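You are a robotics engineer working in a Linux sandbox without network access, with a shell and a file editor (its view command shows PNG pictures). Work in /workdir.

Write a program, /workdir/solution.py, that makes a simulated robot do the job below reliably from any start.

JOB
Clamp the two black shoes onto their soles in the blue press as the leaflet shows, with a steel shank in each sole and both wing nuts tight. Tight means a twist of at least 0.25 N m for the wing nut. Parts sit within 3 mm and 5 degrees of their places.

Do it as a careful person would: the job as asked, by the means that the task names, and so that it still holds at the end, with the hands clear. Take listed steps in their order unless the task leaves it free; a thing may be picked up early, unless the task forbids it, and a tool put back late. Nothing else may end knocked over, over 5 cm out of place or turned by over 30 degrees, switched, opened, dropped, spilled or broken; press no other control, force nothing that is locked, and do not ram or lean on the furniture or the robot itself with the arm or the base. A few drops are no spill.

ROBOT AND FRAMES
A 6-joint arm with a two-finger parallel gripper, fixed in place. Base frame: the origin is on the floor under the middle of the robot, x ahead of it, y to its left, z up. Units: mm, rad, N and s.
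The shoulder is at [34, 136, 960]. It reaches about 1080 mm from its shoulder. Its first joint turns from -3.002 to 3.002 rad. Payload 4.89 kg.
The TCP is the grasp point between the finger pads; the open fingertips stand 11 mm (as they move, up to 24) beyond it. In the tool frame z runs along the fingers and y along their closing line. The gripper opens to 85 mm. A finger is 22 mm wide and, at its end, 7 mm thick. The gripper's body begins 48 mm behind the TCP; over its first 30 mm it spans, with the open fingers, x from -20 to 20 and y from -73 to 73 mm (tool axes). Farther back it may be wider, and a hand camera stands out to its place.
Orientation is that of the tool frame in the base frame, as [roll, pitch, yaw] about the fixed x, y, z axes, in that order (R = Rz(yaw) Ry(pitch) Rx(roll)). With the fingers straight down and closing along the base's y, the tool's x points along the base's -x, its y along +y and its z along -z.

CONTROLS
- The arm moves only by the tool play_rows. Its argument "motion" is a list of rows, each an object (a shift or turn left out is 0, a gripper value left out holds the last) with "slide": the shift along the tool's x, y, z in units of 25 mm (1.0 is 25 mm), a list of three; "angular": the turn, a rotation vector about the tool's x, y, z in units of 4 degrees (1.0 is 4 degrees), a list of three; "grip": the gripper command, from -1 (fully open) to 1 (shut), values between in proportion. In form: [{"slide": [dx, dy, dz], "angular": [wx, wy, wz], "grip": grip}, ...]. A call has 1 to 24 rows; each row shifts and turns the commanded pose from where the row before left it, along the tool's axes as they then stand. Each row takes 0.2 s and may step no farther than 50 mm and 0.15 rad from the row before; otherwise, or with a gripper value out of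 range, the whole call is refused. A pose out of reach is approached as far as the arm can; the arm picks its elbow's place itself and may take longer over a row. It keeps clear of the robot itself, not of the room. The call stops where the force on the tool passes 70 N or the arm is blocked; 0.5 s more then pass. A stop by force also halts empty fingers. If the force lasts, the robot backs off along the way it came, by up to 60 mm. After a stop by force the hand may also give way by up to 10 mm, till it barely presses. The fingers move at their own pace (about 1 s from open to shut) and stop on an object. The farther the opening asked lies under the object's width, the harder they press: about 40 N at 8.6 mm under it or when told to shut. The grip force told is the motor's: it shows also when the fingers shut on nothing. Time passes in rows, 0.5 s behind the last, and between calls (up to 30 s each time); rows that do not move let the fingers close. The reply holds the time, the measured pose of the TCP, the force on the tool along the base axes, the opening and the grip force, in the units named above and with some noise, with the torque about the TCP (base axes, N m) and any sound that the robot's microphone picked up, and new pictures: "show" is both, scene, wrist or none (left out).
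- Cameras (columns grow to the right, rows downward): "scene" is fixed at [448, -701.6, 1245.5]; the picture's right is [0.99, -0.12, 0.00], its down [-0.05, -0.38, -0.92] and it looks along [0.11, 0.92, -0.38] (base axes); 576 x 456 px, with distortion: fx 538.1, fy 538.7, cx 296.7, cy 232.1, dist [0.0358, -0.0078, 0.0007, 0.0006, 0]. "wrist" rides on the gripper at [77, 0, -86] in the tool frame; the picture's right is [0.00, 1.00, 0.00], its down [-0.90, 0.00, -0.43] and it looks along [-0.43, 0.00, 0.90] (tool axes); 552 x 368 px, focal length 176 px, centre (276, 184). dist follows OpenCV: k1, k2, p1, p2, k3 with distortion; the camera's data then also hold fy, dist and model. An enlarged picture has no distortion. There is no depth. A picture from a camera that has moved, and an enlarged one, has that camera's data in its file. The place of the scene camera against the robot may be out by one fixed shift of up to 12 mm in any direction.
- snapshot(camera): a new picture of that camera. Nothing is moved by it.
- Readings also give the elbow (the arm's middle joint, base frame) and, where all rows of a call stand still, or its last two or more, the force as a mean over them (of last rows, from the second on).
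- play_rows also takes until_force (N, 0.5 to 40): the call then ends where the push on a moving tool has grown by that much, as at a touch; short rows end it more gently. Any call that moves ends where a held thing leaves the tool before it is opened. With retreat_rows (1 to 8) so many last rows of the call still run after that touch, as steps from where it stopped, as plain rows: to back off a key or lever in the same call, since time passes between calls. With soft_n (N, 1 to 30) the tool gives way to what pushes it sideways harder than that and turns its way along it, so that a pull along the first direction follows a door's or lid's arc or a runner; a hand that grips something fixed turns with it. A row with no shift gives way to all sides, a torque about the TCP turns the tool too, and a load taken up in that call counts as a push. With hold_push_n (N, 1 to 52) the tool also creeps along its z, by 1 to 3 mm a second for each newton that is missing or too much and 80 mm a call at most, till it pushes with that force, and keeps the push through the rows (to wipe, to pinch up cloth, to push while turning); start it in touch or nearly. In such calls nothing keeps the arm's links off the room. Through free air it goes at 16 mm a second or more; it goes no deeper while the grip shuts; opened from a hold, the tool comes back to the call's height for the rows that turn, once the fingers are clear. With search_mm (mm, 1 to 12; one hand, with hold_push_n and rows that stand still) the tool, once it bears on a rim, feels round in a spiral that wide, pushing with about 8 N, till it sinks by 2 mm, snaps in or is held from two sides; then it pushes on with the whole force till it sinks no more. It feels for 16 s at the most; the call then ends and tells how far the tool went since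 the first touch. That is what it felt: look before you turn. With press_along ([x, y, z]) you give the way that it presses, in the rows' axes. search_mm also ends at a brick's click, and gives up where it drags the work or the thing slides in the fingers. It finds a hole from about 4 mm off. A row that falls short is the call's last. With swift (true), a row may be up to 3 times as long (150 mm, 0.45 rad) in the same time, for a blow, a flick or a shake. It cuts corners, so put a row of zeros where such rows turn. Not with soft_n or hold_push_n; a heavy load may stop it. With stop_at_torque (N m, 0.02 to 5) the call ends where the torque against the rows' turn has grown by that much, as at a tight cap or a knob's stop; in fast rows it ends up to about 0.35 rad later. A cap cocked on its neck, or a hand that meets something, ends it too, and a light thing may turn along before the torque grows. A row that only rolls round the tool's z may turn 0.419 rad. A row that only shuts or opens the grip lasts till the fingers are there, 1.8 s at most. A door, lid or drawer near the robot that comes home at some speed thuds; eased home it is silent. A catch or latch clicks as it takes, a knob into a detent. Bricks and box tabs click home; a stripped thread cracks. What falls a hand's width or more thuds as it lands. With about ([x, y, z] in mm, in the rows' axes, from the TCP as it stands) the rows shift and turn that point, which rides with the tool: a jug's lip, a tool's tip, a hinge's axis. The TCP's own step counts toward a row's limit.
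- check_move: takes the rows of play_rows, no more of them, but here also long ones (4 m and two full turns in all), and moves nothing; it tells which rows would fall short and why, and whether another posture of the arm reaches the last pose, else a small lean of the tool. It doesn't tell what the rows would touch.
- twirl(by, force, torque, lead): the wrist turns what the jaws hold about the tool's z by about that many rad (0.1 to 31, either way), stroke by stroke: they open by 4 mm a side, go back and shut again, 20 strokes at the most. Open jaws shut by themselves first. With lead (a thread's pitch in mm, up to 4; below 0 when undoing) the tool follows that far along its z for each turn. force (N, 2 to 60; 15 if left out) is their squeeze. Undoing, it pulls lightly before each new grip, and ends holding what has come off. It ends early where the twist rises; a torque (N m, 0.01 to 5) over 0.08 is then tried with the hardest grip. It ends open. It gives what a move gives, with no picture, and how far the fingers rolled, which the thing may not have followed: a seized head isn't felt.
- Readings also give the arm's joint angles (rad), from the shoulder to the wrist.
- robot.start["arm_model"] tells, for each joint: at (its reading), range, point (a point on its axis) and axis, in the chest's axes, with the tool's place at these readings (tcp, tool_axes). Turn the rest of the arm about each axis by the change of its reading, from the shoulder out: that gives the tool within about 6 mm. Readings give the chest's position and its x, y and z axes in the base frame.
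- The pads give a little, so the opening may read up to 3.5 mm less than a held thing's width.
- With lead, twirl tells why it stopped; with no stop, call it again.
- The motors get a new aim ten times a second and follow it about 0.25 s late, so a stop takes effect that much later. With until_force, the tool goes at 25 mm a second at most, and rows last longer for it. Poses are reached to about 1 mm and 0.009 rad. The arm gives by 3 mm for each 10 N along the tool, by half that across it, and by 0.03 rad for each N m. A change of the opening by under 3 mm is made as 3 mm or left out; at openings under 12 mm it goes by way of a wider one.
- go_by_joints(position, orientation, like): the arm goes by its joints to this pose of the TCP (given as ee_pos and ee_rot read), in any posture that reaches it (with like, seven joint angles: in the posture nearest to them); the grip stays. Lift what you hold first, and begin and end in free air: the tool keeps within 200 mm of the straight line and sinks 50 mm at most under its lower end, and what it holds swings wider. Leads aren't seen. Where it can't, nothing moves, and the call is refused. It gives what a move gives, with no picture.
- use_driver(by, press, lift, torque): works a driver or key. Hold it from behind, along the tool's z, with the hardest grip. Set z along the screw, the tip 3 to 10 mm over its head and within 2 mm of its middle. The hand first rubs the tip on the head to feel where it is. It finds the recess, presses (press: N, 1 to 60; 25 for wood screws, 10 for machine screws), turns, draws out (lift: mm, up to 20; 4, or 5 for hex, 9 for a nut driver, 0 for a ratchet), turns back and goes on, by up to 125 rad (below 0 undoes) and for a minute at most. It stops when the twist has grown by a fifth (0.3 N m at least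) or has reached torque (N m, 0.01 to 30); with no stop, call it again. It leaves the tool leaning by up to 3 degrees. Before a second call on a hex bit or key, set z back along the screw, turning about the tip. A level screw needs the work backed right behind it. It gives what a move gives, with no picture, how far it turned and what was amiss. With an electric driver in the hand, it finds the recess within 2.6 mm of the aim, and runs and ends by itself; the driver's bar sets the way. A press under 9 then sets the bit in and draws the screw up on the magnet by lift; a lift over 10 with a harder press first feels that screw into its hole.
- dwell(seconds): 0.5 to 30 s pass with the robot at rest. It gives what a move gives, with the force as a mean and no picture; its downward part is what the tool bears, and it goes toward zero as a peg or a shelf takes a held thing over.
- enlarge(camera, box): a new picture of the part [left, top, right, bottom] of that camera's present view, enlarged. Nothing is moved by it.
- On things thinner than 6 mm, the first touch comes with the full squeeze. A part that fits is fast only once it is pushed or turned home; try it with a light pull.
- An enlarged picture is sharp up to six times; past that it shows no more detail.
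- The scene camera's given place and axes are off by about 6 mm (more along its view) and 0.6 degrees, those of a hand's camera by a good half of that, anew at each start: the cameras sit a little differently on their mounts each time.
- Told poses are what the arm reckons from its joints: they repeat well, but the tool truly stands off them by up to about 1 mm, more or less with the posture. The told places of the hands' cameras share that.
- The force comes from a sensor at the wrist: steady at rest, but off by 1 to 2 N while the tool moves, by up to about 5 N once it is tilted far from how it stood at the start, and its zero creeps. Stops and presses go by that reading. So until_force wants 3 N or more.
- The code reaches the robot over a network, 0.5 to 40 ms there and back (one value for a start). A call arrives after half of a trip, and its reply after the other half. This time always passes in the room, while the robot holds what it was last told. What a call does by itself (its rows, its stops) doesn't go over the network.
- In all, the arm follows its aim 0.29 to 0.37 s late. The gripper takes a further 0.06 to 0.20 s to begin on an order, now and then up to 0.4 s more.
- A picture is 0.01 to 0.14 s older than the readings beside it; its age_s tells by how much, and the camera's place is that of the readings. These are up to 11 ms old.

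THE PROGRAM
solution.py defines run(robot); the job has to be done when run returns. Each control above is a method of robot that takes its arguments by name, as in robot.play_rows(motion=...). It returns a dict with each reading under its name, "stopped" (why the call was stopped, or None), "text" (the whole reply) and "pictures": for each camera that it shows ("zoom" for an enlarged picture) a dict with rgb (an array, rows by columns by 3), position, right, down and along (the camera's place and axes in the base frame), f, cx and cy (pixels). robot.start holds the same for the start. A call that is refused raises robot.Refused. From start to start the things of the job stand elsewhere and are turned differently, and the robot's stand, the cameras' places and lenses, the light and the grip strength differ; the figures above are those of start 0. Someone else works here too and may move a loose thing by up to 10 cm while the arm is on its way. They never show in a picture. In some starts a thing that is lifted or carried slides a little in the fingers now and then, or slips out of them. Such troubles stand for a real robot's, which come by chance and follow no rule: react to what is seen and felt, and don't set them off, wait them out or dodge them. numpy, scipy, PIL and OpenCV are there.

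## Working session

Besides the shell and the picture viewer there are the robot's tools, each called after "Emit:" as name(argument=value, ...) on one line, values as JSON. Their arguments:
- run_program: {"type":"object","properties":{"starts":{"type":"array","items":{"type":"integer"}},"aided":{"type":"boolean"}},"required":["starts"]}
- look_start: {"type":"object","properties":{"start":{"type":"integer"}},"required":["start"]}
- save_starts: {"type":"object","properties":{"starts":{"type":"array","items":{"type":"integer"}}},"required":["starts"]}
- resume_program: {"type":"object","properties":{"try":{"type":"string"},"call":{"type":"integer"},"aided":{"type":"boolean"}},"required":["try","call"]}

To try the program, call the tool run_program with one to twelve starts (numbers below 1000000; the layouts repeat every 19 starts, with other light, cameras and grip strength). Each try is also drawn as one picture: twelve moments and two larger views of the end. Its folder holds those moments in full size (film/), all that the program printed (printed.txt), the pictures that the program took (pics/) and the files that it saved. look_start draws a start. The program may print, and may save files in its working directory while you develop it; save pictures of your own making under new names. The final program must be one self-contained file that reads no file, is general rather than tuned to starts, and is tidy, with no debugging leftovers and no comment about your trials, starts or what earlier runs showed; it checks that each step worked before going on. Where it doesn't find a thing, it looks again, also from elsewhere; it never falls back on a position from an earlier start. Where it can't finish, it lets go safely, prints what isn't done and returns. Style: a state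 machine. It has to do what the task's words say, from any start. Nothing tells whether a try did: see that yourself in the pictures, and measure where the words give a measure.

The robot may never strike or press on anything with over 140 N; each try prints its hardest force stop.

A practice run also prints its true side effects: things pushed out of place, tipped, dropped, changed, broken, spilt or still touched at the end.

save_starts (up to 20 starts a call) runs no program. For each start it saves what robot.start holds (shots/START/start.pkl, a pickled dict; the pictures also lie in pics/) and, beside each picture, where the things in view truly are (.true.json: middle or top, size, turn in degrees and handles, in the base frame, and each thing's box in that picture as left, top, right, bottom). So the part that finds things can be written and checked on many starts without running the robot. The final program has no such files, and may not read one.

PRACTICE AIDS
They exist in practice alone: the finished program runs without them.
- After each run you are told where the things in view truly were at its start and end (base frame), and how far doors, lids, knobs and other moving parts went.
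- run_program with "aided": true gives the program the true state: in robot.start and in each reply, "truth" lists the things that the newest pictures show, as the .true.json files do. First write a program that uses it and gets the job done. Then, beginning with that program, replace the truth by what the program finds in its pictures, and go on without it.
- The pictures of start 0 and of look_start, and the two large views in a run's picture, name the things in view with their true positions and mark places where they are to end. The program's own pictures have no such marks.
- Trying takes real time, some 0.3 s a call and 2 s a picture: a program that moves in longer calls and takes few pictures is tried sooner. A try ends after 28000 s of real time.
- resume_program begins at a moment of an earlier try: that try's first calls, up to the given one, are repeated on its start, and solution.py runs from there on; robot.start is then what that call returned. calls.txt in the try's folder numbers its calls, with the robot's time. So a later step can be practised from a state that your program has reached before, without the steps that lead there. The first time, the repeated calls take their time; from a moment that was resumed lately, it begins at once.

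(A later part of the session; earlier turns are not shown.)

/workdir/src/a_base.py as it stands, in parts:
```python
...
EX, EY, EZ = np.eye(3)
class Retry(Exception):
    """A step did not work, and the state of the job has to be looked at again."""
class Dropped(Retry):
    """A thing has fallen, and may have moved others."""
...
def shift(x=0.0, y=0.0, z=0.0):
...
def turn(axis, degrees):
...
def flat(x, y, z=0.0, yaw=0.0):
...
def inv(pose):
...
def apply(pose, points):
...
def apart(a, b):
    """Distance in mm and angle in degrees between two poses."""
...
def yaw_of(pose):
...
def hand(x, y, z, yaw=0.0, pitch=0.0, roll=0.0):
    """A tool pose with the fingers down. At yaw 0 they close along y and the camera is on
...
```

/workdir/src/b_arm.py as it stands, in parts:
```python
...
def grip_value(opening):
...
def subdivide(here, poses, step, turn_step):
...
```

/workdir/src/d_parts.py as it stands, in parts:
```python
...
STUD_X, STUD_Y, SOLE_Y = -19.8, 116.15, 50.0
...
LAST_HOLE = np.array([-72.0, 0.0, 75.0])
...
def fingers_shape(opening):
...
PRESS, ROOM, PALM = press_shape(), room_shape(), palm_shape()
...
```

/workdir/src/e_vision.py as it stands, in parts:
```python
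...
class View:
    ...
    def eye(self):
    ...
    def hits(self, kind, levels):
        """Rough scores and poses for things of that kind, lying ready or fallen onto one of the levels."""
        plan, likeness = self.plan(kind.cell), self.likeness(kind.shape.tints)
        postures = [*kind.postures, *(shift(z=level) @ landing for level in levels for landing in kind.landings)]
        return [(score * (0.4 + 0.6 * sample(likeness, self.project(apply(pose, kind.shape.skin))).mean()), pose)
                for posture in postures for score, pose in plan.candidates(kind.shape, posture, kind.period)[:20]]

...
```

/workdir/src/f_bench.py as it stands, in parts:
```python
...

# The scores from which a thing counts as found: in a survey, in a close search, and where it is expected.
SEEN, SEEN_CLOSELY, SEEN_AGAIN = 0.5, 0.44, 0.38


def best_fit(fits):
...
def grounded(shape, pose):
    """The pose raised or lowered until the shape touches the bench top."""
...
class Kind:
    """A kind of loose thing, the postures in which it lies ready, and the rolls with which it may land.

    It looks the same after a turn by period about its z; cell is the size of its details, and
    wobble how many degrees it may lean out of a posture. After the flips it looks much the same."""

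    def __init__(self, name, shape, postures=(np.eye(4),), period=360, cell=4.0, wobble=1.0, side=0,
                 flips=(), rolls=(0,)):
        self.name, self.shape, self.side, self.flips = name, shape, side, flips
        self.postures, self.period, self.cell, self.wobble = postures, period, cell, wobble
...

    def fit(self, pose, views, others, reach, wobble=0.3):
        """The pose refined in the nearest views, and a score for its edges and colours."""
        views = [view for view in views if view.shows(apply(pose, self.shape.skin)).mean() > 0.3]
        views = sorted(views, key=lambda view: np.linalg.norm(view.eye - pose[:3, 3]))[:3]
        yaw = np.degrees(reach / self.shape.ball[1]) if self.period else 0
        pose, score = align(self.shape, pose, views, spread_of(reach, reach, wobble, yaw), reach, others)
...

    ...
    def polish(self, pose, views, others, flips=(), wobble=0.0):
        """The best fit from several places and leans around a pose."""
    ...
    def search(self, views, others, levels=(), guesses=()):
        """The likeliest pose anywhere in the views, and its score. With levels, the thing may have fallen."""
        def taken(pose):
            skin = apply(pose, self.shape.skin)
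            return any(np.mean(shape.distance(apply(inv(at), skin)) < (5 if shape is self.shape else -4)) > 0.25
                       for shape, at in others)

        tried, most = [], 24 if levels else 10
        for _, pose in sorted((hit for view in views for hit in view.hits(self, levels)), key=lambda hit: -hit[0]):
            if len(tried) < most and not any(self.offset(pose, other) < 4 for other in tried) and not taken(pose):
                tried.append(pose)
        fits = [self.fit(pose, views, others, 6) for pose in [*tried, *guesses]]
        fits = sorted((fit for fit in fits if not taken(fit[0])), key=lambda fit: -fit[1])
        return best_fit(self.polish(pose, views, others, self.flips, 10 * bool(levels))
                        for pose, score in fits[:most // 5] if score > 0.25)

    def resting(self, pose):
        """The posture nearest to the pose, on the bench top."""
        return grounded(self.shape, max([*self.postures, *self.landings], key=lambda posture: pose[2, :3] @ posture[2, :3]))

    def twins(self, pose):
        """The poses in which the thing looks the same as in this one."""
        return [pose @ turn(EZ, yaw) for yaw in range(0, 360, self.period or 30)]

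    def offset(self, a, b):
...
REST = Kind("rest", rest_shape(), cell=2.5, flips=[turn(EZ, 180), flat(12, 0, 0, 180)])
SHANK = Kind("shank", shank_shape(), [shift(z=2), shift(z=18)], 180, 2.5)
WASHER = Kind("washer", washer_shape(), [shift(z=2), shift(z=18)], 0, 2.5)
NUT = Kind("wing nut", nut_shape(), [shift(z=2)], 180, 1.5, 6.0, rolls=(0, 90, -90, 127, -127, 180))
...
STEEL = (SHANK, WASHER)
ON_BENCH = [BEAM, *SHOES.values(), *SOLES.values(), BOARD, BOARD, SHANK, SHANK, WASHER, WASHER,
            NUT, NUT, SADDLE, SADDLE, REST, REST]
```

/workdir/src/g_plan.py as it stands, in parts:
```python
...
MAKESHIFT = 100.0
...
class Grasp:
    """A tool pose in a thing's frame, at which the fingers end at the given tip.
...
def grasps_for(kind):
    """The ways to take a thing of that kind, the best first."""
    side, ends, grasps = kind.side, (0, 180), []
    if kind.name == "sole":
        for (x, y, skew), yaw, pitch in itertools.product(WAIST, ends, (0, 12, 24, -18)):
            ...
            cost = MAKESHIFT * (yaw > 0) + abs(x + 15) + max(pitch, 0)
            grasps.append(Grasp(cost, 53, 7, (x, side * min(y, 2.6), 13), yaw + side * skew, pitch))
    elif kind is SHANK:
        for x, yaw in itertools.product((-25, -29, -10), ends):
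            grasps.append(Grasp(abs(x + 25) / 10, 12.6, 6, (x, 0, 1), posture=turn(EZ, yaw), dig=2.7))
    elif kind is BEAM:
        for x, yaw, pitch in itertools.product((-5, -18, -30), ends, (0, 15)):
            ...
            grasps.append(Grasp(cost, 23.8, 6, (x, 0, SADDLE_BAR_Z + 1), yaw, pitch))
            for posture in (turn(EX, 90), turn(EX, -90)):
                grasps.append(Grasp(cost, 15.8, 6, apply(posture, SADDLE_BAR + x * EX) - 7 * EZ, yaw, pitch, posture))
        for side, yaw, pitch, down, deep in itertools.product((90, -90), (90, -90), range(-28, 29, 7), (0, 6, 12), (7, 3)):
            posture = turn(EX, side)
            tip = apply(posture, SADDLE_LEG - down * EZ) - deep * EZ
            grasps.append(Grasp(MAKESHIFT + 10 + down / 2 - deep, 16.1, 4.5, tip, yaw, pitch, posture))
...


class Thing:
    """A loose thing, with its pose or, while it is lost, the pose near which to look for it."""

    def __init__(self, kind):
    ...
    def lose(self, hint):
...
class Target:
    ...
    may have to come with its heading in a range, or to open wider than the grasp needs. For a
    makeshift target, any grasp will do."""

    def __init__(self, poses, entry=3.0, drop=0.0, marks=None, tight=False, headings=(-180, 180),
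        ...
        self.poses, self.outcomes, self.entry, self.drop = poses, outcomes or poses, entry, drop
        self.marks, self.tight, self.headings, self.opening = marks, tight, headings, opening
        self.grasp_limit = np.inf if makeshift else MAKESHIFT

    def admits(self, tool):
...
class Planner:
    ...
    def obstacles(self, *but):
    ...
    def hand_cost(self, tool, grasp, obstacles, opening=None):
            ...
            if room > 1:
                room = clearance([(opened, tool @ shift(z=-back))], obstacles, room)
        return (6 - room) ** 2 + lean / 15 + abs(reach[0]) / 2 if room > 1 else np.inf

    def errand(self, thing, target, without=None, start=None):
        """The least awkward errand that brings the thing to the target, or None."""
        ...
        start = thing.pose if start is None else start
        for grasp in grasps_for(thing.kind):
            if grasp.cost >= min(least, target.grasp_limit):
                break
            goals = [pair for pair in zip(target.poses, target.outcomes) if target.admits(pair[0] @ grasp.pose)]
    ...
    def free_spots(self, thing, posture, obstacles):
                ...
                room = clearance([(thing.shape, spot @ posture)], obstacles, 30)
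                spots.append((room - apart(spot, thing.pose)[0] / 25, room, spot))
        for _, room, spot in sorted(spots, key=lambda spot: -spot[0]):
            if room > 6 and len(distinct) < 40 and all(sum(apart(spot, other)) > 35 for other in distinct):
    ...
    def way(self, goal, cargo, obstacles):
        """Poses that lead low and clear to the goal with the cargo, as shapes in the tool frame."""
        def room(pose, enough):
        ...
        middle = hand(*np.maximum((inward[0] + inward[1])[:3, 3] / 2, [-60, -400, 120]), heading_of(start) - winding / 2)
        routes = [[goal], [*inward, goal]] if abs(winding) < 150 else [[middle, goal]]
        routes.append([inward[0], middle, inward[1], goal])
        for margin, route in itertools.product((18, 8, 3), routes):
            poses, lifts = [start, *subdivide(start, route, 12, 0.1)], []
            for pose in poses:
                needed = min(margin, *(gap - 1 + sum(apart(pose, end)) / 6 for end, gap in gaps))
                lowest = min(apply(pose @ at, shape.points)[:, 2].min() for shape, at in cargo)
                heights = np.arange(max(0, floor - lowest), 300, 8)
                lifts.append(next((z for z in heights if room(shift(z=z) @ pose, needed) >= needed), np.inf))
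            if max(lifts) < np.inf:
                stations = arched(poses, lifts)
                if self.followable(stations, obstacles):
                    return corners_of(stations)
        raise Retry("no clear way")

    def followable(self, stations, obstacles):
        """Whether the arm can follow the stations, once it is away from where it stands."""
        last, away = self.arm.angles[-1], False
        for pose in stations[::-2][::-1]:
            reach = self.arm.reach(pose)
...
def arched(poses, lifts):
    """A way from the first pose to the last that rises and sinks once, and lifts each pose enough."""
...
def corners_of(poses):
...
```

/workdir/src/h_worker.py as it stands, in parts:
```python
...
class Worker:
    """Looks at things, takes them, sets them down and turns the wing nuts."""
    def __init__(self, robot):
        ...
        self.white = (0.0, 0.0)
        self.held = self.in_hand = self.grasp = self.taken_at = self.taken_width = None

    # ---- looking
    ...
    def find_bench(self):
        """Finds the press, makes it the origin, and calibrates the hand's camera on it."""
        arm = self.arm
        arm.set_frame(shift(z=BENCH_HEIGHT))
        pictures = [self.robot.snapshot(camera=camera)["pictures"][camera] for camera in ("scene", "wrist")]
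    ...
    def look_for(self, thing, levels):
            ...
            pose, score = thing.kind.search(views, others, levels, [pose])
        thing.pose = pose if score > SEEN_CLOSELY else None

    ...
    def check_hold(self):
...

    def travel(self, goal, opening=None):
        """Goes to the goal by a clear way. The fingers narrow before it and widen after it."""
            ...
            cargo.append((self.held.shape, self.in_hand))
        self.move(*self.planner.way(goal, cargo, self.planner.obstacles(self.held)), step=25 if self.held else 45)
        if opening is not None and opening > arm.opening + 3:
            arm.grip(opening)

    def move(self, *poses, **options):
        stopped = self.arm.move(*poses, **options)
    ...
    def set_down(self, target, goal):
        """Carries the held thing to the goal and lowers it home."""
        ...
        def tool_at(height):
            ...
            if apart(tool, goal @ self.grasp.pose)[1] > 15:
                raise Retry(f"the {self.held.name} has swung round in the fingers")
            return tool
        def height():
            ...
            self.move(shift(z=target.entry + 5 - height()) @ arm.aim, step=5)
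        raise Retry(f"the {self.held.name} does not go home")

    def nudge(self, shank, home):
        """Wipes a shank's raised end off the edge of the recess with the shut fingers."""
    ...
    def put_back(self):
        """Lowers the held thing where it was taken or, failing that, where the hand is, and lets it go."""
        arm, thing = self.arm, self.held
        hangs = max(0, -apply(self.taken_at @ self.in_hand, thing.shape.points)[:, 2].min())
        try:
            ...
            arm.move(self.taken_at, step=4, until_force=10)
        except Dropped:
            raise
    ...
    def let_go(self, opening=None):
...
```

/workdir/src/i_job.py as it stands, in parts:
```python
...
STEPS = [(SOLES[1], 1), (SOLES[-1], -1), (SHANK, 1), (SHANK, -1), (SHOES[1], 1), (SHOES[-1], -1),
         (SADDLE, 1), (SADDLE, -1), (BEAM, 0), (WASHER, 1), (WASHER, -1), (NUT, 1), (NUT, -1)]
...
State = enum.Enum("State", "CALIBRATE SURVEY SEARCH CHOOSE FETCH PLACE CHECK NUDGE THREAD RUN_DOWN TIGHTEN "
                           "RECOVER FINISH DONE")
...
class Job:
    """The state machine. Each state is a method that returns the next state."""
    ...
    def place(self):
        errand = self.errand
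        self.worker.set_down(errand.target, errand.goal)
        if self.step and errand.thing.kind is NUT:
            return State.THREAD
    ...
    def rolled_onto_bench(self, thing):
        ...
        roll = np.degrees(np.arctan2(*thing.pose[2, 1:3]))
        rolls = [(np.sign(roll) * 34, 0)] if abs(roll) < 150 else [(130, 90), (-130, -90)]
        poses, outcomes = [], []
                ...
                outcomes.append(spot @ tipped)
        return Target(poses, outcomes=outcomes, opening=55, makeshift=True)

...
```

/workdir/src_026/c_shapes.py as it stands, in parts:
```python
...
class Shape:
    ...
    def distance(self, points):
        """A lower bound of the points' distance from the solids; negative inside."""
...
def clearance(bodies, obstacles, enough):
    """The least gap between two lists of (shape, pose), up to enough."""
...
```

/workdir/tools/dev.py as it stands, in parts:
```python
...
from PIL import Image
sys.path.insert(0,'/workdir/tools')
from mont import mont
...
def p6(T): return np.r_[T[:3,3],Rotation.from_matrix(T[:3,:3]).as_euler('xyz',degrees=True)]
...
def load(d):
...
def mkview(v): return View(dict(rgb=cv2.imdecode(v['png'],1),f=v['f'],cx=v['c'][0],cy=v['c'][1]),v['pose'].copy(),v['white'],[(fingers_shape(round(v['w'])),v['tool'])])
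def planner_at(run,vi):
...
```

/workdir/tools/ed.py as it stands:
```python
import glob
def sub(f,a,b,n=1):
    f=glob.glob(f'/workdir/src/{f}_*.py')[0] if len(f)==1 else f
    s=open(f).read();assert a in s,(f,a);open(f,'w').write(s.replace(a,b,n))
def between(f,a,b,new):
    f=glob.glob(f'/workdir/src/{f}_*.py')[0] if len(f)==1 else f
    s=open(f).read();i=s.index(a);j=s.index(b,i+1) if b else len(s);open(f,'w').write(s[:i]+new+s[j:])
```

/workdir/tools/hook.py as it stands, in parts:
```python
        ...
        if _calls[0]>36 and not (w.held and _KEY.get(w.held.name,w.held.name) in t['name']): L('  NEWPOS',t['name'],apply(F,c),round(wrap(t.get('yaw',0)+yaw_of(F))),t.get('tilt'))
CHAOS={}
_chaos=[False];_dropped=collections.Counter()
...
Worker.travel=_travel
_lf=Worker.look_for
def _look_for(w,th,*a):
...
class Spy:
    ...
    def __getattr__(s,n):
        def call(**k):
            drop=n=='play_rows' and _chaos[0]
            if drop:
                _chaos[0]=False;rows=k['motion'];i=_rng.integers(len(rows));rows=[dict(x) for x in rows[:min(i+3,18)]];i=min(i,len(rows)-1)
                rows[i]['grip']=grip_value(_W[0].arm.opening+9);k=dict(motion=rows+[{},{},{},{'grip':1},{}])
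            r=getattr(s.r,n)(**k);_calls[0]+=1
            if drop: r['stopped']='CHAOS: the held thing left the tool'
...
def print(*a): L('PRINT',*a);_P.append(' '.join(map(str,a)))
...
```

```bash
cd /workdir && bash tools/lg.sh 027_start115 264 296 130 | grep -v polish; echo; bash tools/lg.sh 027_start131 193 240 130 | grep -v polish | head -40
```

```text
264 #87 search shank v [62] -70.1 211.8 10.8 -13.1 15.4 50.3 s=0.91 | err [-0.5 -0.3 -1.2] 0.4 tilt 19
264 SOUGHT shank [-57 157 161] true ([-70, 213, 13], 19) found 20 | err [-0.5 -0.3 -1.2] 0.4 
264 == CHOOSE cpu 161 
264 == CHOOSE cpu 161 
264 == CHOOSE cpu 161 
264 == FETCH cpu 165 
264 TAKE shank -70.1 211.8 10.8 -13.1 15.4 50.3 tool -85.7 202.0 41.4 -13.1 15.4 50.3 w 12.6 cpu 165
267 #89 settle shank v [63] -70.1 211.6 11.2 -13.0 15.8 50.3 s=0.90 | err [-0.5 -0.6 -0.9] 0.4 tilt 19
268 play -85.6 226.1 107.4 -13.2 15.3 50.2 w 24.8 ff 0.0 F [0.7 0.1 1.2] M [-0.01, 0.04, -0.02] 
269 play uf10 -85.3 210.6 65.0 -12.9 15.8 50.3 w 24.8 ff 0.1 F [0.2 0.4 1.7] M [0.01, 0.05, -0.02] 
271 #90 settle shank v [64] -70.5 211.4 11.8 -12.5 16.9 50.1 s=0.87 | err [-0.9 -0.8 -0.2] 0.2 tilt 19
272 play uf6 -86.0 201.4 40.7 -12.4 16.7 50.4 w 24.8 ff 0.1 F [0.5 0.8 0.9] M [-0.07, 0.08, -0.03] 
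274 #91 settle shank v [65] -70.7 211.3 11.9 -11.7 17.1 50.1 s=0.83 | err [-1.1 -0.8 -0.2] 0.1 tilt 19
275 NEWPOS steel shank [-63.2 209. 12.1] -141 21
275 play -85.9 201.7 41.6 -12.8 16.9 50.2 w 0.0 ff 32.1 F [0.2 1.1 3.4] M [-0.06, 0.07, -0.03] stopped in row 2: the held thing le
276 play -85.8 201.7 41.7 -12.9 16.9 50.2 w 24.8 ff 0.0 F [0.6 0.6 0.9] M [-0.07, 0.1, -0.05] 
276 RETRY the fingers missed the shank
276 PRINT FETCH: the fingers missed the shank
276 == RECOVER cpu 165 
279 == CHECK cpu 165 
281 play -70.5 211.4 185.8 0 -0.1 -0.2 w 85.3 ff 0.1 F [ 0.2 -0.2 0.4] M [0.02, 0.04, -0.01] 
286 #93 settle shank v [67] -68.0 213.3 11.9 -11.8 17.2 52.6 s=0.24 | err [-6.2 4.7 0.9] 15.7 tilt 22
286 RETRY the shank is not where it should be
286 PRINT CHECK: the shank is not where it should be
286 == RECOVER cpu 166 
288 == CHECK cpu 166 
288 == SEARCH cpu 166 
294 #94 search shank v [69] 124.8 109.2 17.1 24.0 1.0 93.8 s=0.69 | err [155.4 56.6 -9.9] -86.2 tilt 0

193 #68 search shank v [44] -92.6 -149.5 11.4 4.0 -17.8 69.0 s=0.92 | err [-0.1 0.1 -0.5] 0 tilt 19
193 SOUGHT shank [-67 -87 177] true ([-93, -150, 13], 19) found 18 | err [-0.1 0.1 -0.5] 0 
193 == CHOOSE cpu 150 
193 == CHOOSE cpu 150 
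193 == CHOOSE cpu 150 
193 == FETCH cpu 150 
193 TAKE shank -92.6 -149.5 11.4 4.0 -17.8 69.0 tool -83.8 -131.6 44.5 -4.0 17.8 -111.0 w 12.6 cpu 150
196 #70 settle shank v [45] -92.3 -149.0 12.8 4.9 -18.3 68.8 s=0.95 | err [0.2 0.6 0.8] -0.2 tilt 19
197 play -86.9 -153.3 110.9 -4.1 17.7 -111.1 w 24.8 ff 0.0 F [0.1 0.5 0.1] M [-0.06, -0.01, 0] 
198 play uf10 -84.1 -139.4 69.5 -4.8 18.2 -111.2 w 24.8 ff 0.0 F [ 0.3 0.7 -0.3] M [-0.08, 0.04, 0] 
200 #71 settle shank v [46] -92.5 -149.1 11.4 5.7 -17.7 68.9 s=0.95 | err [ 0. 0.4 -0.6] -0.1 tilt 19
201 play uf6 -82.6 -131.1 42.8 -5.9 17.7 -111.0 w 24.8 ff 0.0 F [ 0.3 0.3 -0.1] M [-0.02, 0.04, 0.02] 
203 #72 settle shank v [47] -92.5 -149.1 11.2 6.3 -17.6 68.9 s=0.96 | err [ 0. 0.4 -0.7] -0.1 tilt 19
204 play -82.6 -131.2 43.0 -5.8 17.7 -111.0 w 12.4 ff 32.7 F [0.2 0.1 0.1] M [-0.01, 0, -0.01] 
207 #73 held 0.91 0.2 [0.7 0.1 -1.1 0.0 0.2 0.1] shank v [48] -92.3 -149.6 40.8 6.3 -17.6 68.9 s=0.85 | err [ 0.3 -0. -0.1] -0.1 t
207 == PLACE cpu 150 -30.6 52.3 25.1 0.0 0.0 -179.9 tool -59.6 52.2 50.6 0.0 0 0.1
210 #74 held 0.91 0.2 [0 0.0 0.1 0.1 -0.3 0] shank v [49] -30.9 51.9 57.9 -0.2 0.2 -180.0 s=0.86 | err [ 0.1 0.3 -1. ] 0 tilt 0
211 play uf10 -59.5 51.8 58.7 0.1 0 0.1 w 12.4 ff 33.3 F [-0.1 0.6 0.3] M [-0.07, -0.01, 0] 
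218 #75 held 0.91 0.2 [0.5 0.1 -0.7 0.0 0.1 0.1] shank v [50] -30.5 51.8 30.2 -0.2 -0.1 -179.9 s=0.88 | err [-0.1 -0.5 -0.7] 0.1 t
219 play uf7 -59.4 51.6 54.5 0.6 0.2 0.2 w 12.4 ff 33.1 F [ 0.2 0.4 -0.1] M [-0.04, 0.06, 0] 
220 play -59.4 51.6 54.5 0.6 0.2 0.2 w 25.3 ff 0.1 F [0.2 0.5 0. ] M [-0.07, 0.07, 0] 
222 == CHECK cpu 151 
226 play 9.8 -78.0 184.8 0 0 -0.2 w 85.1 ff 0.1 F [-0.1 0.7 0.3] M [-0.11, 0, -0.02] 
228 #77 settle shank v [52] -30.5 52.1 24.9 0.0 0.0 -179.8 s=0.93 | err [ 0.5 0.5 -1. ] 0.2 tilt 0
228 == SEARCH cpu 151 
228 == CHOOSE cpu 151 
228 == CHOOSE cpu 151 
228 == FETCH cpu 151 
228 TAKE shank -108.7 406.8 18.0 5.5 -1.0 86.2 tool -108.2 377.2 42.8 5.5 -1.0 86.2 w 12.6 cpu 151
231 #79 settle shank v [53] -109.2 406.0 19.4 2.5 0.6 86.5 s=0.95 | err [-0.3 -0.5 1.5] 0.5 tilt 0
232 play -101.9 375.2 111.7 5.4 -1.0 86.2 w 24.8 ff 0.0 F [ 0. 0. -0.2] M [0.01, -0.04, -0.01] 
233 play uf10 -108.5 377.1 69.9 2.5 0.5 86.5 w 24.8 ff 0.0 F [-0. 0.7 0.4] M [-0.11, -0.01, 0.01] 
235 #80 settle shank v [54] -109.2 406.6 18.0 0.0 0.0 86.5 s=0.92 | err [-0.3 0.1 0.1] 0.5 tilt 0
236 play uf6 -110.8 377.9 41.1 0 0.0 86.4 w 24.8 ff 0.1 F [-0.1 0.4 0.1] M [-0.06, -0.03, 0] 
238 #81 settle shank v [55] -109.2 406.7 17.9 0.0 0.0 86.5 s=0.94 | err [-0.3 0.1 0. ] 0.5 tilt 0
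239 play -110.9 377.8 41.1 0 0.0 86.4 w 12.4 ff 32.9 F [-0.1 0.4 0. ] M [-0.04, -0.05, 0.01] 
240 play -111.0 377.8 71.1 0 0.0 86.4 w 0.0 ff 26.3 F [-0.2 0.4 -0.6] M [-0.04, -0.04, -0.02] stopped in row 4: the held thing lef
```

```bash
cd /workdir && cp -r src src_027 && cat > /tmp/e.py <<'E'
import sys;sys.path.insert(0,'/workdir/tools')
from ed import *
# --- phantoms
sub('f','''# The scores from which a thing counts as found: in a survey, in a close search, and where it is expected.
SEEN, SEEN_CLOSELY, SEEN_AGAIN = 0.5, 0.44, 0.38
''','''# The scores from which a thing counts as found: in a survey, and where it is expected.
SEEN, SEEN_AGAIN = 0.5, 0.38
''')
between('f','    """A kind of loose thing,','    def fit(','''    """A kind of loose thing, the postures in which it lies ready, and the rolls and leans with which it may land.

    It looks the same after a turn by period about its z, and much the same after the flips; cell is the
    size of its details, and wobble how many degrees it may lean out of a posture. In a close search, other
    things' edges score less than sure for it."""

    def __init__(self, name, shape, postures=(np.eye(4),), period=360, cell=4.0, wobble=1.0, side=0,
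                 flips=(), rolls=(0,), leans=(), sure=0.44):
        self.name, self.shape, self.side, self.flips, self.sure = name, shape, side, flips, sure
        self.postures, self.period, self.cell, self.wobble = postures, period, cell, wobble
        self.landings = [grounded(shape, turn(EX, roll)) for roll in rolls]
        self.leanings = [grounded(shape, turn(EY, lean)) for lean in leans]

''')
sub('e','''        postures = [*kind.postures, *(shift(z=level) @ landing for level in levels for landing in kind.landings)]
''','''        postures = [*kind.postures, *(shift(z=level) @ fallen for level in levels
                                      for fallen in kind.landings + kind.leanings)]
''')
between('f','        def taken(pose):','    def resting(','''        def taken(pose):
            skin = apply(pose, self.shape.skin)
            return ROOM.distance(skin).min() < 1 or any(
                np.mean(shape.distance(apply(inv(at), skin)) < (5 if shape is self.shape else -4)) > 0.25
                for shape, at in others)

        def possible(pose):
            borne = apply(pose, self.shape.points)[:, 2].min() < 25 or clearance([(self.shape, pose)], others, 9) < 9
            return borne and not taken(pose) and (self not in STEEL or abs(pose[2, 2]) > 0.6)

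        tried, most = [], 24 if levels else 10
        for _, pose in sorted((hit for view in views for hit in view.hits(self, levels)), key=lambda hit: -hit[0]):
            if len(tried) < most and not any(self.offset(pose, other) < 4 for other in tried) and possible(pose):
                tried.append(pose)
        fits = [self.fit(pose, views, others, 6) for pose in [*tried, *guesses]]
        fits = sorted((fit for fit in fits if possible(fit[0])), key=lambda fit: -fit[1])
        fits = [self.polish(pose, views, others, self.flips, 10 * bool(levels))
                for pose, score in fits[:most // 5] if score > 0.25]
        return best_fit(fit for fit in fits if possible(fit[0]))

''')
sub('f','[shift(z=2), shift(z=18)], 180, 2.5)','[shift(z=2), shift(z=18)], 180, 2.5, leans=(-18, 18), sure=0.78)')
sub('f','[shift(z=2), shift(z=18)], 0, 2.5)','[shift(z=2), shift(z=18)], 0, 2.5, sure=0.56)')
sub('h','score > SEEN_CLOSELY','score > thing.kind.sure')
E
python3 /tmp/e.py; cat > /tmp/t.py <<'E'
exec(open('/workdir/tools/dev.py').read())
V,F=load('027_start115')
vs=[mkview(V[i]) for i in (68,69)]
oth=[(PRESS,np.eye(4)),(ROOM,np.eye(4))]+[(k.shape,t) for k,t in zip(ON_BENCH,V[69]['things']) if t is not None]
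t0=time.time();p,s=SHANK.search(vs,oth,(0,20.1));print(p6(p),s,time.time()-t0)
E
python3 /tmp/t.py; cat tools/es.sh tools/evalsurvey.py
```

```text
[-62.92 208.92  10.74 -13.58  13.75  37.4 ] 0.7212712321431415 2.0994749069213867
export OMP_NUM_THREADS=1 OPENBLAS_NUM_THREADS=1; python3 tools/evalsurvey.py 0 1 2 3 4 5 6 7 8 > /tmp/o1 2>&1 & python3 tools/evalsurvey.py 9 10 11 12 13 14 15 16 17 18 >/tmp/o2 2>&1; wait; cat /tmp/o1 /tmp/o2 | sed 's/  */ /g'
exec(open('/workdir/tools/dev.py').read())
D=pickle.load(open('/workdir/survey.pkl','rb'))
KEY={'sole':'gum','shoe':'black','saddle':'press saddle'}
for s in map(int,sys.argv[1:]):
    d=D[s];v=View(*d['views'][1]);t=time.time()
    wb=np.median(tint_of(sample(v.levels,v.project(np.linspace([-90,50,22],[30,50,22],20)))),0)
    V=[View(*v,wb) for v in d['views'][4:]];things=[];out=[]
    for th in ON_BENCH:
        others=[(PRESS,np.eye(4)),(ROOM,np.eye(4))]+[o for o in things if o[1] is not None]
        T,sc=th.search(V,others)
        things.append((th.shape,T if sc>SEEN else None))
        if T is None: out.append(th.name+' NONE');continue
        c=apply(T,th.shape.bounds.mean(0));tr=[x for x in d['truth'] if KEY.get(th.name,th.name) in x[0]]
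        e=min([(c-x[1],wrap(yaw_of(T)-x[2],th.period or 1),tilt_of(T)-x[3]) for x in tr],key=lambda e:np.linalg.norm(e[0]),default=(np.ones(3)*99,0,0))
        ok=np.linalg.norm(e[0][:2])<3 and abs(e[0][2])<5 and abs(e[1])<5 and abs(e[2])<8 or th.name in('rest','board') and np.linalg.norm(e[0])>150 and sc>.68
        out.append(f'{th.name[:3]} {sc:.2f}'[:4]+f'{sc*100:.0f}'+('' if ok else f' <<{c.astype(int)} {e[0].round(0)} {e[1]:.0f} {e[2]:.0f}>>'))
    print(s,f'{time.time()-t:.0f}s',*out)
    pickle.dump([t[1] for t in things],open(f'/workdir/v/poses{s}.pkl','wb'))
```

```bash
cd /workdir && cat > /tmp/e.py <<'E'
import sys;sys.path.insert(0,'/workdir/tools')
from ed import *
# --- planning
sub('g','''            grasps.append(Grasp(cost, 53, 7, (x, side * min(y, 2.6), 13), yaw + side * skew, pitch))
''','''            grasps.append(Grasp(cost, 53, 7, (x, side * min(y, 2.6), 13), yaw + side * skew, pitch))
        for posture, yaw, pitch in itertools.product(on_side, ends, (0, 14, -14)):
            tip = apply(posture, [-21, side * 2.6, LAST_HOLE[2] / 2]) - 14 * EZ
            grasps.append(Grasp(MAKESHIFT + 20, LAST_HOLE[2], 5, tip, yaw, pitch, posture))
''')
sub('g','''    side, ends, grasps = kind.side, (0, 180), []
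''','''    side, ends, on_side, grasps = kind.side, (0, 180), (turn(EX, 90), turn(EX, -90)), []
''')
sub('g','for posture in (turn(EX, 90), turn(EX, -90)):','for posture in on_side:')
sub('g','''        for side, yaw, pitch, down, deep in itertools.product((90, -90), (90, -90), range(-28, 29, 7), (0, 6, 12), (7, 3)):
            posture = turn(EX, side)
''','''        for posture, yaw, pitch, down, deep in itertools.product(on_side, (90, -90), range(-28, 29, 7), (0, 6, 12), (7, 3)):
''')
sub('g','''

class Thing:''','''

def grasps_across(shape, pose):
    """Last-resort grasps from straight above, for a thing that has fallen into any odd posture."""
    posture = inv(flat(*pose[:2, 3], 0, yaw_of(pose))) @ pose
    points, grasps = apply(posture, shape.points), []
    for x, yaw, share in itertools.product((0, 14, -14, 28, -28, 50, -50), (0, 180), (0.95, 0.7)):
        section = points[np.abs(points[:, 0] - x) < 11]
        if abs(x) < points[:, 0].max() - 5 and len(section) and np.ptp(section[:, 1]) < 77:
            low, high = section.min(axis=0), section.max(axis=0)
            tip = x, (low[1] + high[1]) / 2, high[2] - share * min(high[2] - low[2], 50)
            grasps.append(Grasp(2 * MAKESHIFT + abs(x) / 4 - share, high[1] - low[1], 4, tip, yaw, 0, posture))
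    return grasps


class Thing:''')
sub('g','''        for grasp in grasps_for(thing.kind):
            if grasp.cost >= min(least, target.grasp_limit):
''','''        for grasp in grasps_for(thing.kind) + grasps_across(thing.shape, start):
            if grasp.cost >= least or grasp.cost >= MAKESHIFT and not target.makeshift:
''')
sub('g','''        self.marks, self.tight, self.headings, self.opening = marks, tight, headings, opening
        self.grasp_limit = np.inf if makeshift else MAKESHIFT
''','''        self.marks, self.tight, self.headings, self.opening = marks, tight, headings, opening
        self.makeshift = makeshift
''')
sub('g','''makeshift target, any grasp will do."""''','''makeshift target, any grasp will do, and a rough fit."""''')
sub('g','''                room = clearance([(opened, tool @ shift(z=-back))], obstacles, room)
''','''                room = clearance([(opened, tool @ shift(z=-back)), (shut, shift(z=back + 10) @ tool)], obstacles, room)
''')
sub('g','''                spots.append((room - apart(spot, thing.pose)[0] / 25, room, spot))
''','''                beyond_press = y * thing.pose[1, 3] < 0
                spots.append((room - apart(spot, thing.pose)[0] / 25 - 12 * beyond_press, room, spot))
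''')
between('g','        routes = [[goal], [*inward','    def followable','''        routes = [[goal], [*inward, goal]] if abs(winding) < 150 else [[middle, goal]]
        routes.append([inward[0], middle, inward[1], goal])
        if len(cargo) > 1 and abs(winding) < 150 and abs(start[1, 3]) > 190 and abs(goal[1, 3]) < STUD_Y - 20:
            round_studs = [shift(50 - goal[0, 3], y - goal[1, 3]) @ goal for y in (np.copysign(190, start[1, 3]), goal[1, 3])]
            detours = [[*round_studs, goal]]
        for margin, route in itertools.product((18, 8, 3), routes):
            poses, lifts = [start, *subdivide(start, route, 12, 0.1)], []
            for pose in poses:
                needed = min(margin, *(gap - 1 + sum(apart(pose, end)) / 6 for end, gap in gaps))
                lowest = min(apply(pose @ at, shape.points)[:, 2].min() for shape, at in cargo)
                heights = np.arange(max(0, floor - lowest), 300, 8)
                lifts.append(next((z for z in heights if room(shift(z=z) @ pose, needed) >= needed), np.inf))
            if max(lifts) < np.inf:
                stations = arched(poses, lifts)
                if self.followable(stations, obstacles):
                    return corners_of(stations)
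        raise Retry("no clear way")

''')
E
python3 /tmp/e.py; grep -n "PLACE" runs/026_start99/log.txt | head -8;  grep -E "held" runs/026_start99/log.txt | grep shank | cut -c1-120
```

```text
32: 48 == PLACE cpu 56 0.0 50.0 22.1 0.0 0.0 0.0 tool -52.0 51.1 45.1 0.0 -12.0 4.0
54: 83 == PLACE cpu 60 0.0 -50.0 22.1 0.0 0.0 0.0 tool -52.0 -51.1 45.1 0.0 -12.0 -4.0
76:116 == PLACE cpu 63 -30.7 53.0 25.1 0.0 0.0 179.6 tool -55.7 53.2 50.6 0.0 -0.0 -0.4
99:153 == PLACE cpu 65 -29.8 -53.1 25.1 0.0 0.0 0.4 tool -58.8 -53.2 50.6 0.0 0.0 0.4
120:187 == PLACE cpu 68 -0.4 49.4 28.1 0.0 0.0 -0.4 tool -5.7 52.1 64.4 -0.0 28.0 0.1
123:188 PRINT PLACE: the arm stopped: stopped in row 5: the held thing left the tool; the c
142:211 == PLACE cpu 71 -0.4 49.4 28.1 0.0 0.0 -0.4 tool -5.7 52.1 64.4 -0.0 28.0 0.1
163:246 == PLACE cpu 74 0.5 -49.5 28.1 0.0 0.0 0.4 tool -4.8 -52.2 64.4 0.0 28.0 -0.1
116   #39 held 0.64 2.5 [-1.8 -0.0 4.2 0.0 -5.5 0.0] shank v [26] -103.9 -283.1 47.7 -0.0 -0.0 89.9 s=0.67 | err [ 0.   
119   #40 held 0.87 0.3 [-1.7 -0.1 2.3 -0.1 -1.2 -0.0] shank v [27] -30.0 52.4 57.9 -0.1 -0.1 179.3 s=0.77 | err [ 0.8  
129   #42 held 0.89 0.0 [-0.0 0.0 -0.0 -0.0 0.0 0.0] shank v [29] -30.9 53.0 30.5 0.0 -0.0 179.5 s=0.89 | err [-0.8  0. 
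153   #49 held 0.91 0.2 [-0.7 -0.1 0.8 0.0 -0.3 -0.0] shank v [35] -99.9 391.4 47.8 0.0 -0.0 89.9 s=0.89 | err [-0.1 -0.
156   #50 held 0.89 0.3 [-1.8 -0.2 2.5 0.0 -0.8 -0.1] shank v [36] -29.3 -53.0 57.9 -0.2 0.2 0.4 s=0.84 | err [ 0.3  0.7
163   #51 held 0.89 1.1 [0.8 -0.0 0.7 0.0 -1.0 -0.0] shank v [37] -30.1 -52.8 30.4 0.1 -0.1 0.3 s=0.88 | err [ 0.1  0.2 
```

```bash
cd /workdir && cat > /tmp/e.py <<'E'
import sys;sys.path.insert(0,'/workdir/tools')
from ed import *
between('g','        if len(cargo) > 1 and abs(winding) < 150','        for margin, route','''        if cargo[-1][0] is SHANK.shape and abs(winding) < 150 and abs(goal[1, 3]) < STUD_Y < abs(start[1, 3]) - 80:
            beside = np.copysign(STUD_Y + 80, start[1, 3])
            routes.insert(0, [*(shift(XX, y - goal[1, 3]) @ goal for y in (beside, goal[1, 3])), goal])
''')
E
python3 /tmp/e.py; cat > /tmp/t.py <<'E'
exec(open('/workdir/tools/dev.py').read())
V,F=load('026_start99')
for vi,g in ((26,hand(-55.7,53.2,83)),(26,hand(-55.7,-53.2,83)),(35,hand(-58.8,-53.2,83)),(35,hand(-58.8,53.2,83))):
  for XX in (-35,-45,80,100,120):
    j=planner_at('026_start99',vi);ih=V[vi]['in_hand']
    th=min([t for t in j.things if t.kind is SHANK],key=lambda t:apart(t.pose,j.arm.aim)[0])
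    t0=time.time()
    w=j.planner.way(g,[(fingers_shape(12),np.eye(4)),(SHANK.shape,ih)],j.planner.obstacles(th))
    print(vi,XX,f'{time.time()-t0:.1f}',' '.join(str((p@ih)[:3,3].round().astype(int).tolist()).replace(' ','') for p in w))
E
python3 /tmp/t.py | cut -c1-190
```

```text
26 -35 0.3 [-104,-283,81] [-101,-279,82] [-70,-215,82] [-68,-209,93] [-66,-196,121] [-66,-149,177] [-66,-89,177] [-66,-18,93] [-66,-6,81] [-66,53,81] [-31,53,81] [-31,53,59]
26 -45 0.3 [-104,-283,81] [-101,-279,82] [-77,-209,82] [-77,-203,93] [-76,-196,107] [-76,-137,177] [-76,-89,177] [-76,-18,93] [-76,-6,81] [-76,53,81] [-31,53,81] [-31,53,59]
26 80 0.3 [-104,-283,81] [-94,-279,82] [49,-196,82] [49,-184,89] [49,-172,97] [49,-161,97] [49,-149,105] [49,29,105] [49,41,107] [49,53,121] [14,53,121] [-8,53,105] [-31,53,105] [-31,53,59]
26 100 0.3 [-104,-283,81] [-92,-279,82] [69,-196,82] [69,41,82] [69,53,93] [46,53,121] [13,53,121] [-9,53,105] [-31,53,105] [-31,53,59]
26 120 0.3 [-104,-283,81] [-91,-279,82] [89,-196,82] [89,53,82] [77,53,85] [53,53,113] [41,53,121] [17,53,121] [-7,53,105] [-31,53,105] [-31,53,59]
26 -35 0.2 [-104,-283,81] [-101,-279,82] [-70,-215,82] [-68,-209,93] [-66,-196,121] [-66,-149,177] [-66,-89,177] [-66,-53,135] [-31,-53,93] [-31,-53,59]
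26 -45 0.2 [-104,-283,81] [-101,-279,82] [-77,-209,82] [-77,-203,93] [-76,-196,107] [-76,-137,177] [-76,-89,177] [-76,-53,135] [-43,-53,93] [-31,-53,81] [-31,-53,59]
26 80 0.3 [-104,-283,81] [-94,-279,82] [49,-196,82] [49,-184,89] [49,-172,97] [49,-160,97] [49,-149,105] [49,-77,105] [49,-65,107] [49,-53,121] [14,-53,121] [-8,-53,105] [-31,-53,105] [-31,-
26 100 0.2 [-104,-283,81] [-92,-279,82] [69,-196,82] [69,-65,82] [69,-53,93] [46,-53,121] [13,-53,121] [-9,-53,105] [-31,-53,105] [-31,-53,59]
26 120 0.2 [-104,-283,81] [-91,-279,82] [89,-196,82] [89,-53,82] [77,-53,85] [53,-53,113] [41,-53,121] [17,-53,121] [-7,-53,105] [-31,-53,105] [-31,-53,59]
35 -35 0.3 [-100,391,82] [-97,381,83] [-67,236,82] [-66,223,94] [-64,196,122] [-64,149,178] [-64,77,178] [-64,6,94] [-64,-6,82] [-64,-53,82] [-29,-53,82] [-29,-53,60]
35 -45 0.3 [-100,391,82] [-97,381,83] [-75,236,82] [-74,223,94] [-74,196,122] [-74,149,178] [-74,89,178] [-74,18,94] [-74,6,82] [-74,-53,82] [-29,-53,82] [-29,-53,60]
35 80 0.5 [-100,391,82] [-91,382,82] [-81,373,83] [-72,363,97] [-54,343,98] [44,208,98] [51,196,108] [51,184,122] [51,172,130] [51,161,130] [51,137,146] [51,101,146] [51,89,138] [51,77,138] 
35 100 0.3 [-100,391,82] [-90,383,82] [-80,374,83] [-70,364,97] [-51,345,98] [71,196,98] [71,-41,98] [71,-53,100] [60,-53,114] [48,-53,122] [15,-53,122] [4,-53,114] [-18,-53,114] [-29,-53,10
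35 120 0.3 [-100,391,82] [-90,383,82] [-79,374,83] [-69,366,97] [-48,348,98] [91,196,98] [91,-53,98] [79,-53,98] [67,-53,108] [55,-53,122] [7,-53,122] [-5,-53,114] [-17,-53,114] [-29,-53,106
35 -35 0.2 [-100,391,82] [-97,381,83] [-67,236,82] [-66,223,94] [-64,196,122] [-64,149,178] [-64,89,178] [-64,53,136] [-29,53,94] [-29,53,60]
35 -45 0.2 [-100,391,82] [-97,381,83] [-75,236,82] [-74,223,94] [-74,196,122] [-74,149,178] [-74,89,178] [-74,53,136] [-41,53,94] [-29,53,82] [-29,53,60]
35 80 0.4 [-100,391,82] [-91,382,82] [-81,373,83] [-72,363,97] [-54,343,98] [44,208,98] [51,196,108] [51,184,122] [51,172,130] [51,160,130] [51,137,146] [51,101,146] [51,89,138] [51,77,138] 
35 100 0.3 [-100,391,82] [-90,383,82] [-80,374,83] [-70,364,97] [-51,345,98] [71,196,98] [71,65,98] [71,53,100] [60,53,114] [48,53,122] [15,53,122] [4,53,114] [-18,53,114] [-29,53,106] [-29,
35 120 0.3 [-100,391,82] [-90,383,82] [-79,374,83] [-69,366,97] [-48,348,98] [91,196,98] [91,53,98] [79,53,98] [67,53,108] [55,53,122] [7,53,122] [-5,53,114] [-17,53,114] [-29,53,106] [-29,5
```

```bash
cd /workdir && cat > /tmp/e.py <<'E'
import sys;sys.path.insert(0,'/workdir/tools')
from ed import *
between('g','        if cargo[-1][0] is SHANK.shape','        for margin, route','')
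sub('h','''    def travel(self, goal, opening=None):''','''    def travel(self, goal, opening=None, **options):''')
sub('h','''        self.move(*self.planner.way(goal, cargo, self.planner.obstacles(self.held)), step=25 if self.held else 45)
''','''        way = self.planner.way(goal, cargo, self.planner.obstacles(self.held))
        self.move(*way, step=25 if self.held else 45, **options)
''')
sub('h','''    def nudge(self''','''    def lay_down(self, tool):
        """Carries the held thing, however it may hang, to above that tool pose and lowers it until it touches."""
        hangs = max(0, -apply(tool @ self.in_hand, self.held.shape.points)[:, 2].min())
        self.travel(shift(z=25 + hangs) @ tool, **({"until_force": 20} if self.in_doubt else {}))
        self.arm.move(shift(z=-1) @ tool, step=3, until_force=7)
        self.check_hold()

    def nudge(self''')
between('h','''        hangs = max(0, -apply(self.taken_at''','        except Dropped:','''        self.in_doubt = True
        try:
            self.lay_down(self.taken_at)
''')
sub('h','''        self.held = self.in_hand = self.grasp = self.taken_at = self.taken_width = None
''','''        self.held = self.in_hand = self.grasp = self.taken_at = self.taken_width = None
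''')
# no flag: pass the guard as an option
sub('h','def lay_down(self, tool):','def lay_down(self, tool, **options):')
sub('h','**({"until_force": 20} if self.in_doubt else {})','**options')
sub('h','''        self.in_doubt = True
        try:
            self.lay_down(self.taken_at)''','''        try:
            self.lay_down(self.taken_at, until_force=20)''')
sub('i','''        self.worker.set_down(errand.target, errand.goal)
''','''        if errand.target.makeshift:
            self.worker.lay_down(errand.goal @ errand.grasp.pose)
        else:
            self.worker.set_down(errand.target, errand.goal)
''')
sub('i','np.sign(roll) * 34','np.sign(roll) * 37')
sub('i','outcomes=outcomes, opening=55, makeshift=True','outcomes=outcomes, makeshift=True')
E
python3 /tmp/e.py; sed -n '/def put_back/,/def let_go/p' src/h_worker.py
```

```text
    def put_back(self):
        """Lowers the held thing where it was taken or, failing that, where the hand is, and lets it go."""
        arm, thing = self.arm, self.held
        try:
            self.lay_down(self.taken_at, until_force=20)
        except Dropped:
            raise
        except Retry:
            arm.move(shift(z=25 - arm.aim[2, 3]) @ arm.aim, step=4, until_force=7)
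        thing.lose(arm.pose @ inv(self.taken_at) @ thing.pose)
        self.let_go()

    def let_go(self, opening=None):
```

```bash
cd /workdir && cat > /tmp/e.py <<'E'
import sys;sys.path.insert(0,'/workdir/tools')
from ed import *
sub('h','''            self.check_hold()
            if height() < (2.5''','''            if abs(arm.opening - self.taken_width) > 6:
                thing.lose(goal)
                self.let_go()
                raise Dropped(f"the {thing.name} has left the fingers at its place")
            if height() < (2.5''')
sub('h','''        arm = self.arm
        marks = self.held.shape.bounds if''','''        arm, thing = self.arm, self.held
        marks = thing.shape.bounds if''')
sub('h','{self.held.name} has swung','{thing.name} has swung')
sub('h','{self.held.name} does not go','{thing.name} does not go')
sub('h','self.taken_at, until_force=20','self.taken_at, until_force=15')
H='/workdir/tools/hook.py'
between(H,'CHAOS={}','_lf=Worker.look_for','''CHAOS={};DRILL=[];_J=[None];_n=[0]
_chaos=[False];_dropped=collections.Counter()
_tr=Worker.travel
def _travel(w,*a,**k):
    j=_J[0]
    if w.held and not k and (DRILL and j.step or _dropped[w.held]<1 and _rng.random()<CHAOS.get(w.held.name,0)): _chaos[0]=True;_dropped[w.held]+=1;_n[0]+=1
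    try: return _tr(w,*a,**k)
    finally: _chaos[0]=False
Worker.travel=_travel
_ch,_fin,_to,_ALL=Job.choose,Job.finish,Job.target_of,list(STEPS)
def _choose(j):
    _J[0]=j
    if DRILL:
        if _n[0]>=DRILL[0][1]+1: return _finish(j,'passed')
        if getattr(j,'_n',0)!=_n[0]: j._n=_n[0];j.troubles=j.surveys=j.errands=0;j.planner.failures.clear()
        s=_ALL[DRILL[0][0]];STEPS.remove(s);STEPS.insert(0,s)
        if j.troubles>7 or j.surveys>1: return State.FINISH
    return _ch(j)
def _finish(j,how='FAILED'):
    if DRILL:
        print('the drill',DRILL.pop(0),how,_n[0]);_n[0]=0;j.troubles=j.surveys=j.errands=0
        if DRILL: return State.RECOVER
    return _fin(j)
def _target_of(j,*a):
    if not DRILL: return _to(j,*a)
    old=j.placed;j.placed={}
    for st in _ALL[:2]+_ALL[4:6]: t=Thing(st[0]);t.pose=_to(j,*st).poses[0];j.placed[st]=t
    try: return _to(j,*a)
    finally: j.placed=old
_pl=Job.place
def _place(j):
    if DRILL and j.step and _n[0]>=DRILL[0][1]: _n[0]+=1;j.step=None;j.worker.put_back();return State.CHECK
    return _pl(j)
Job.choose,Job.finish,Job.target_of,Job.place=_choose,_finish,_target_of,_place
''')
between(H,'            if drop:\n','            r=getattr(s.r,n)','''            if drop:
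                _chaos[0]=False;rows=k['motion'];i=_rng.integers(len(rows) if _rng.random()<.25 else min(8,len(rows)));rows=[dict(x) for x in rows[:min(i+2,14)]];i=min(i,len(rows)-1)
                rows[i]['grip']=grip_value(_W[0].arm.opening+25);k=dict(motion=rows+[{}]*7+[{'grip':1},{}])
''')
E
python3 /tmp/e.py; bash tools/mk.sh "DRILL+=[(11,2),(12,2),(4,1),(5,1)]"
```

```text
UNDEFINED _rng _travel
UNDEFINED _rng call
smoke ok
```

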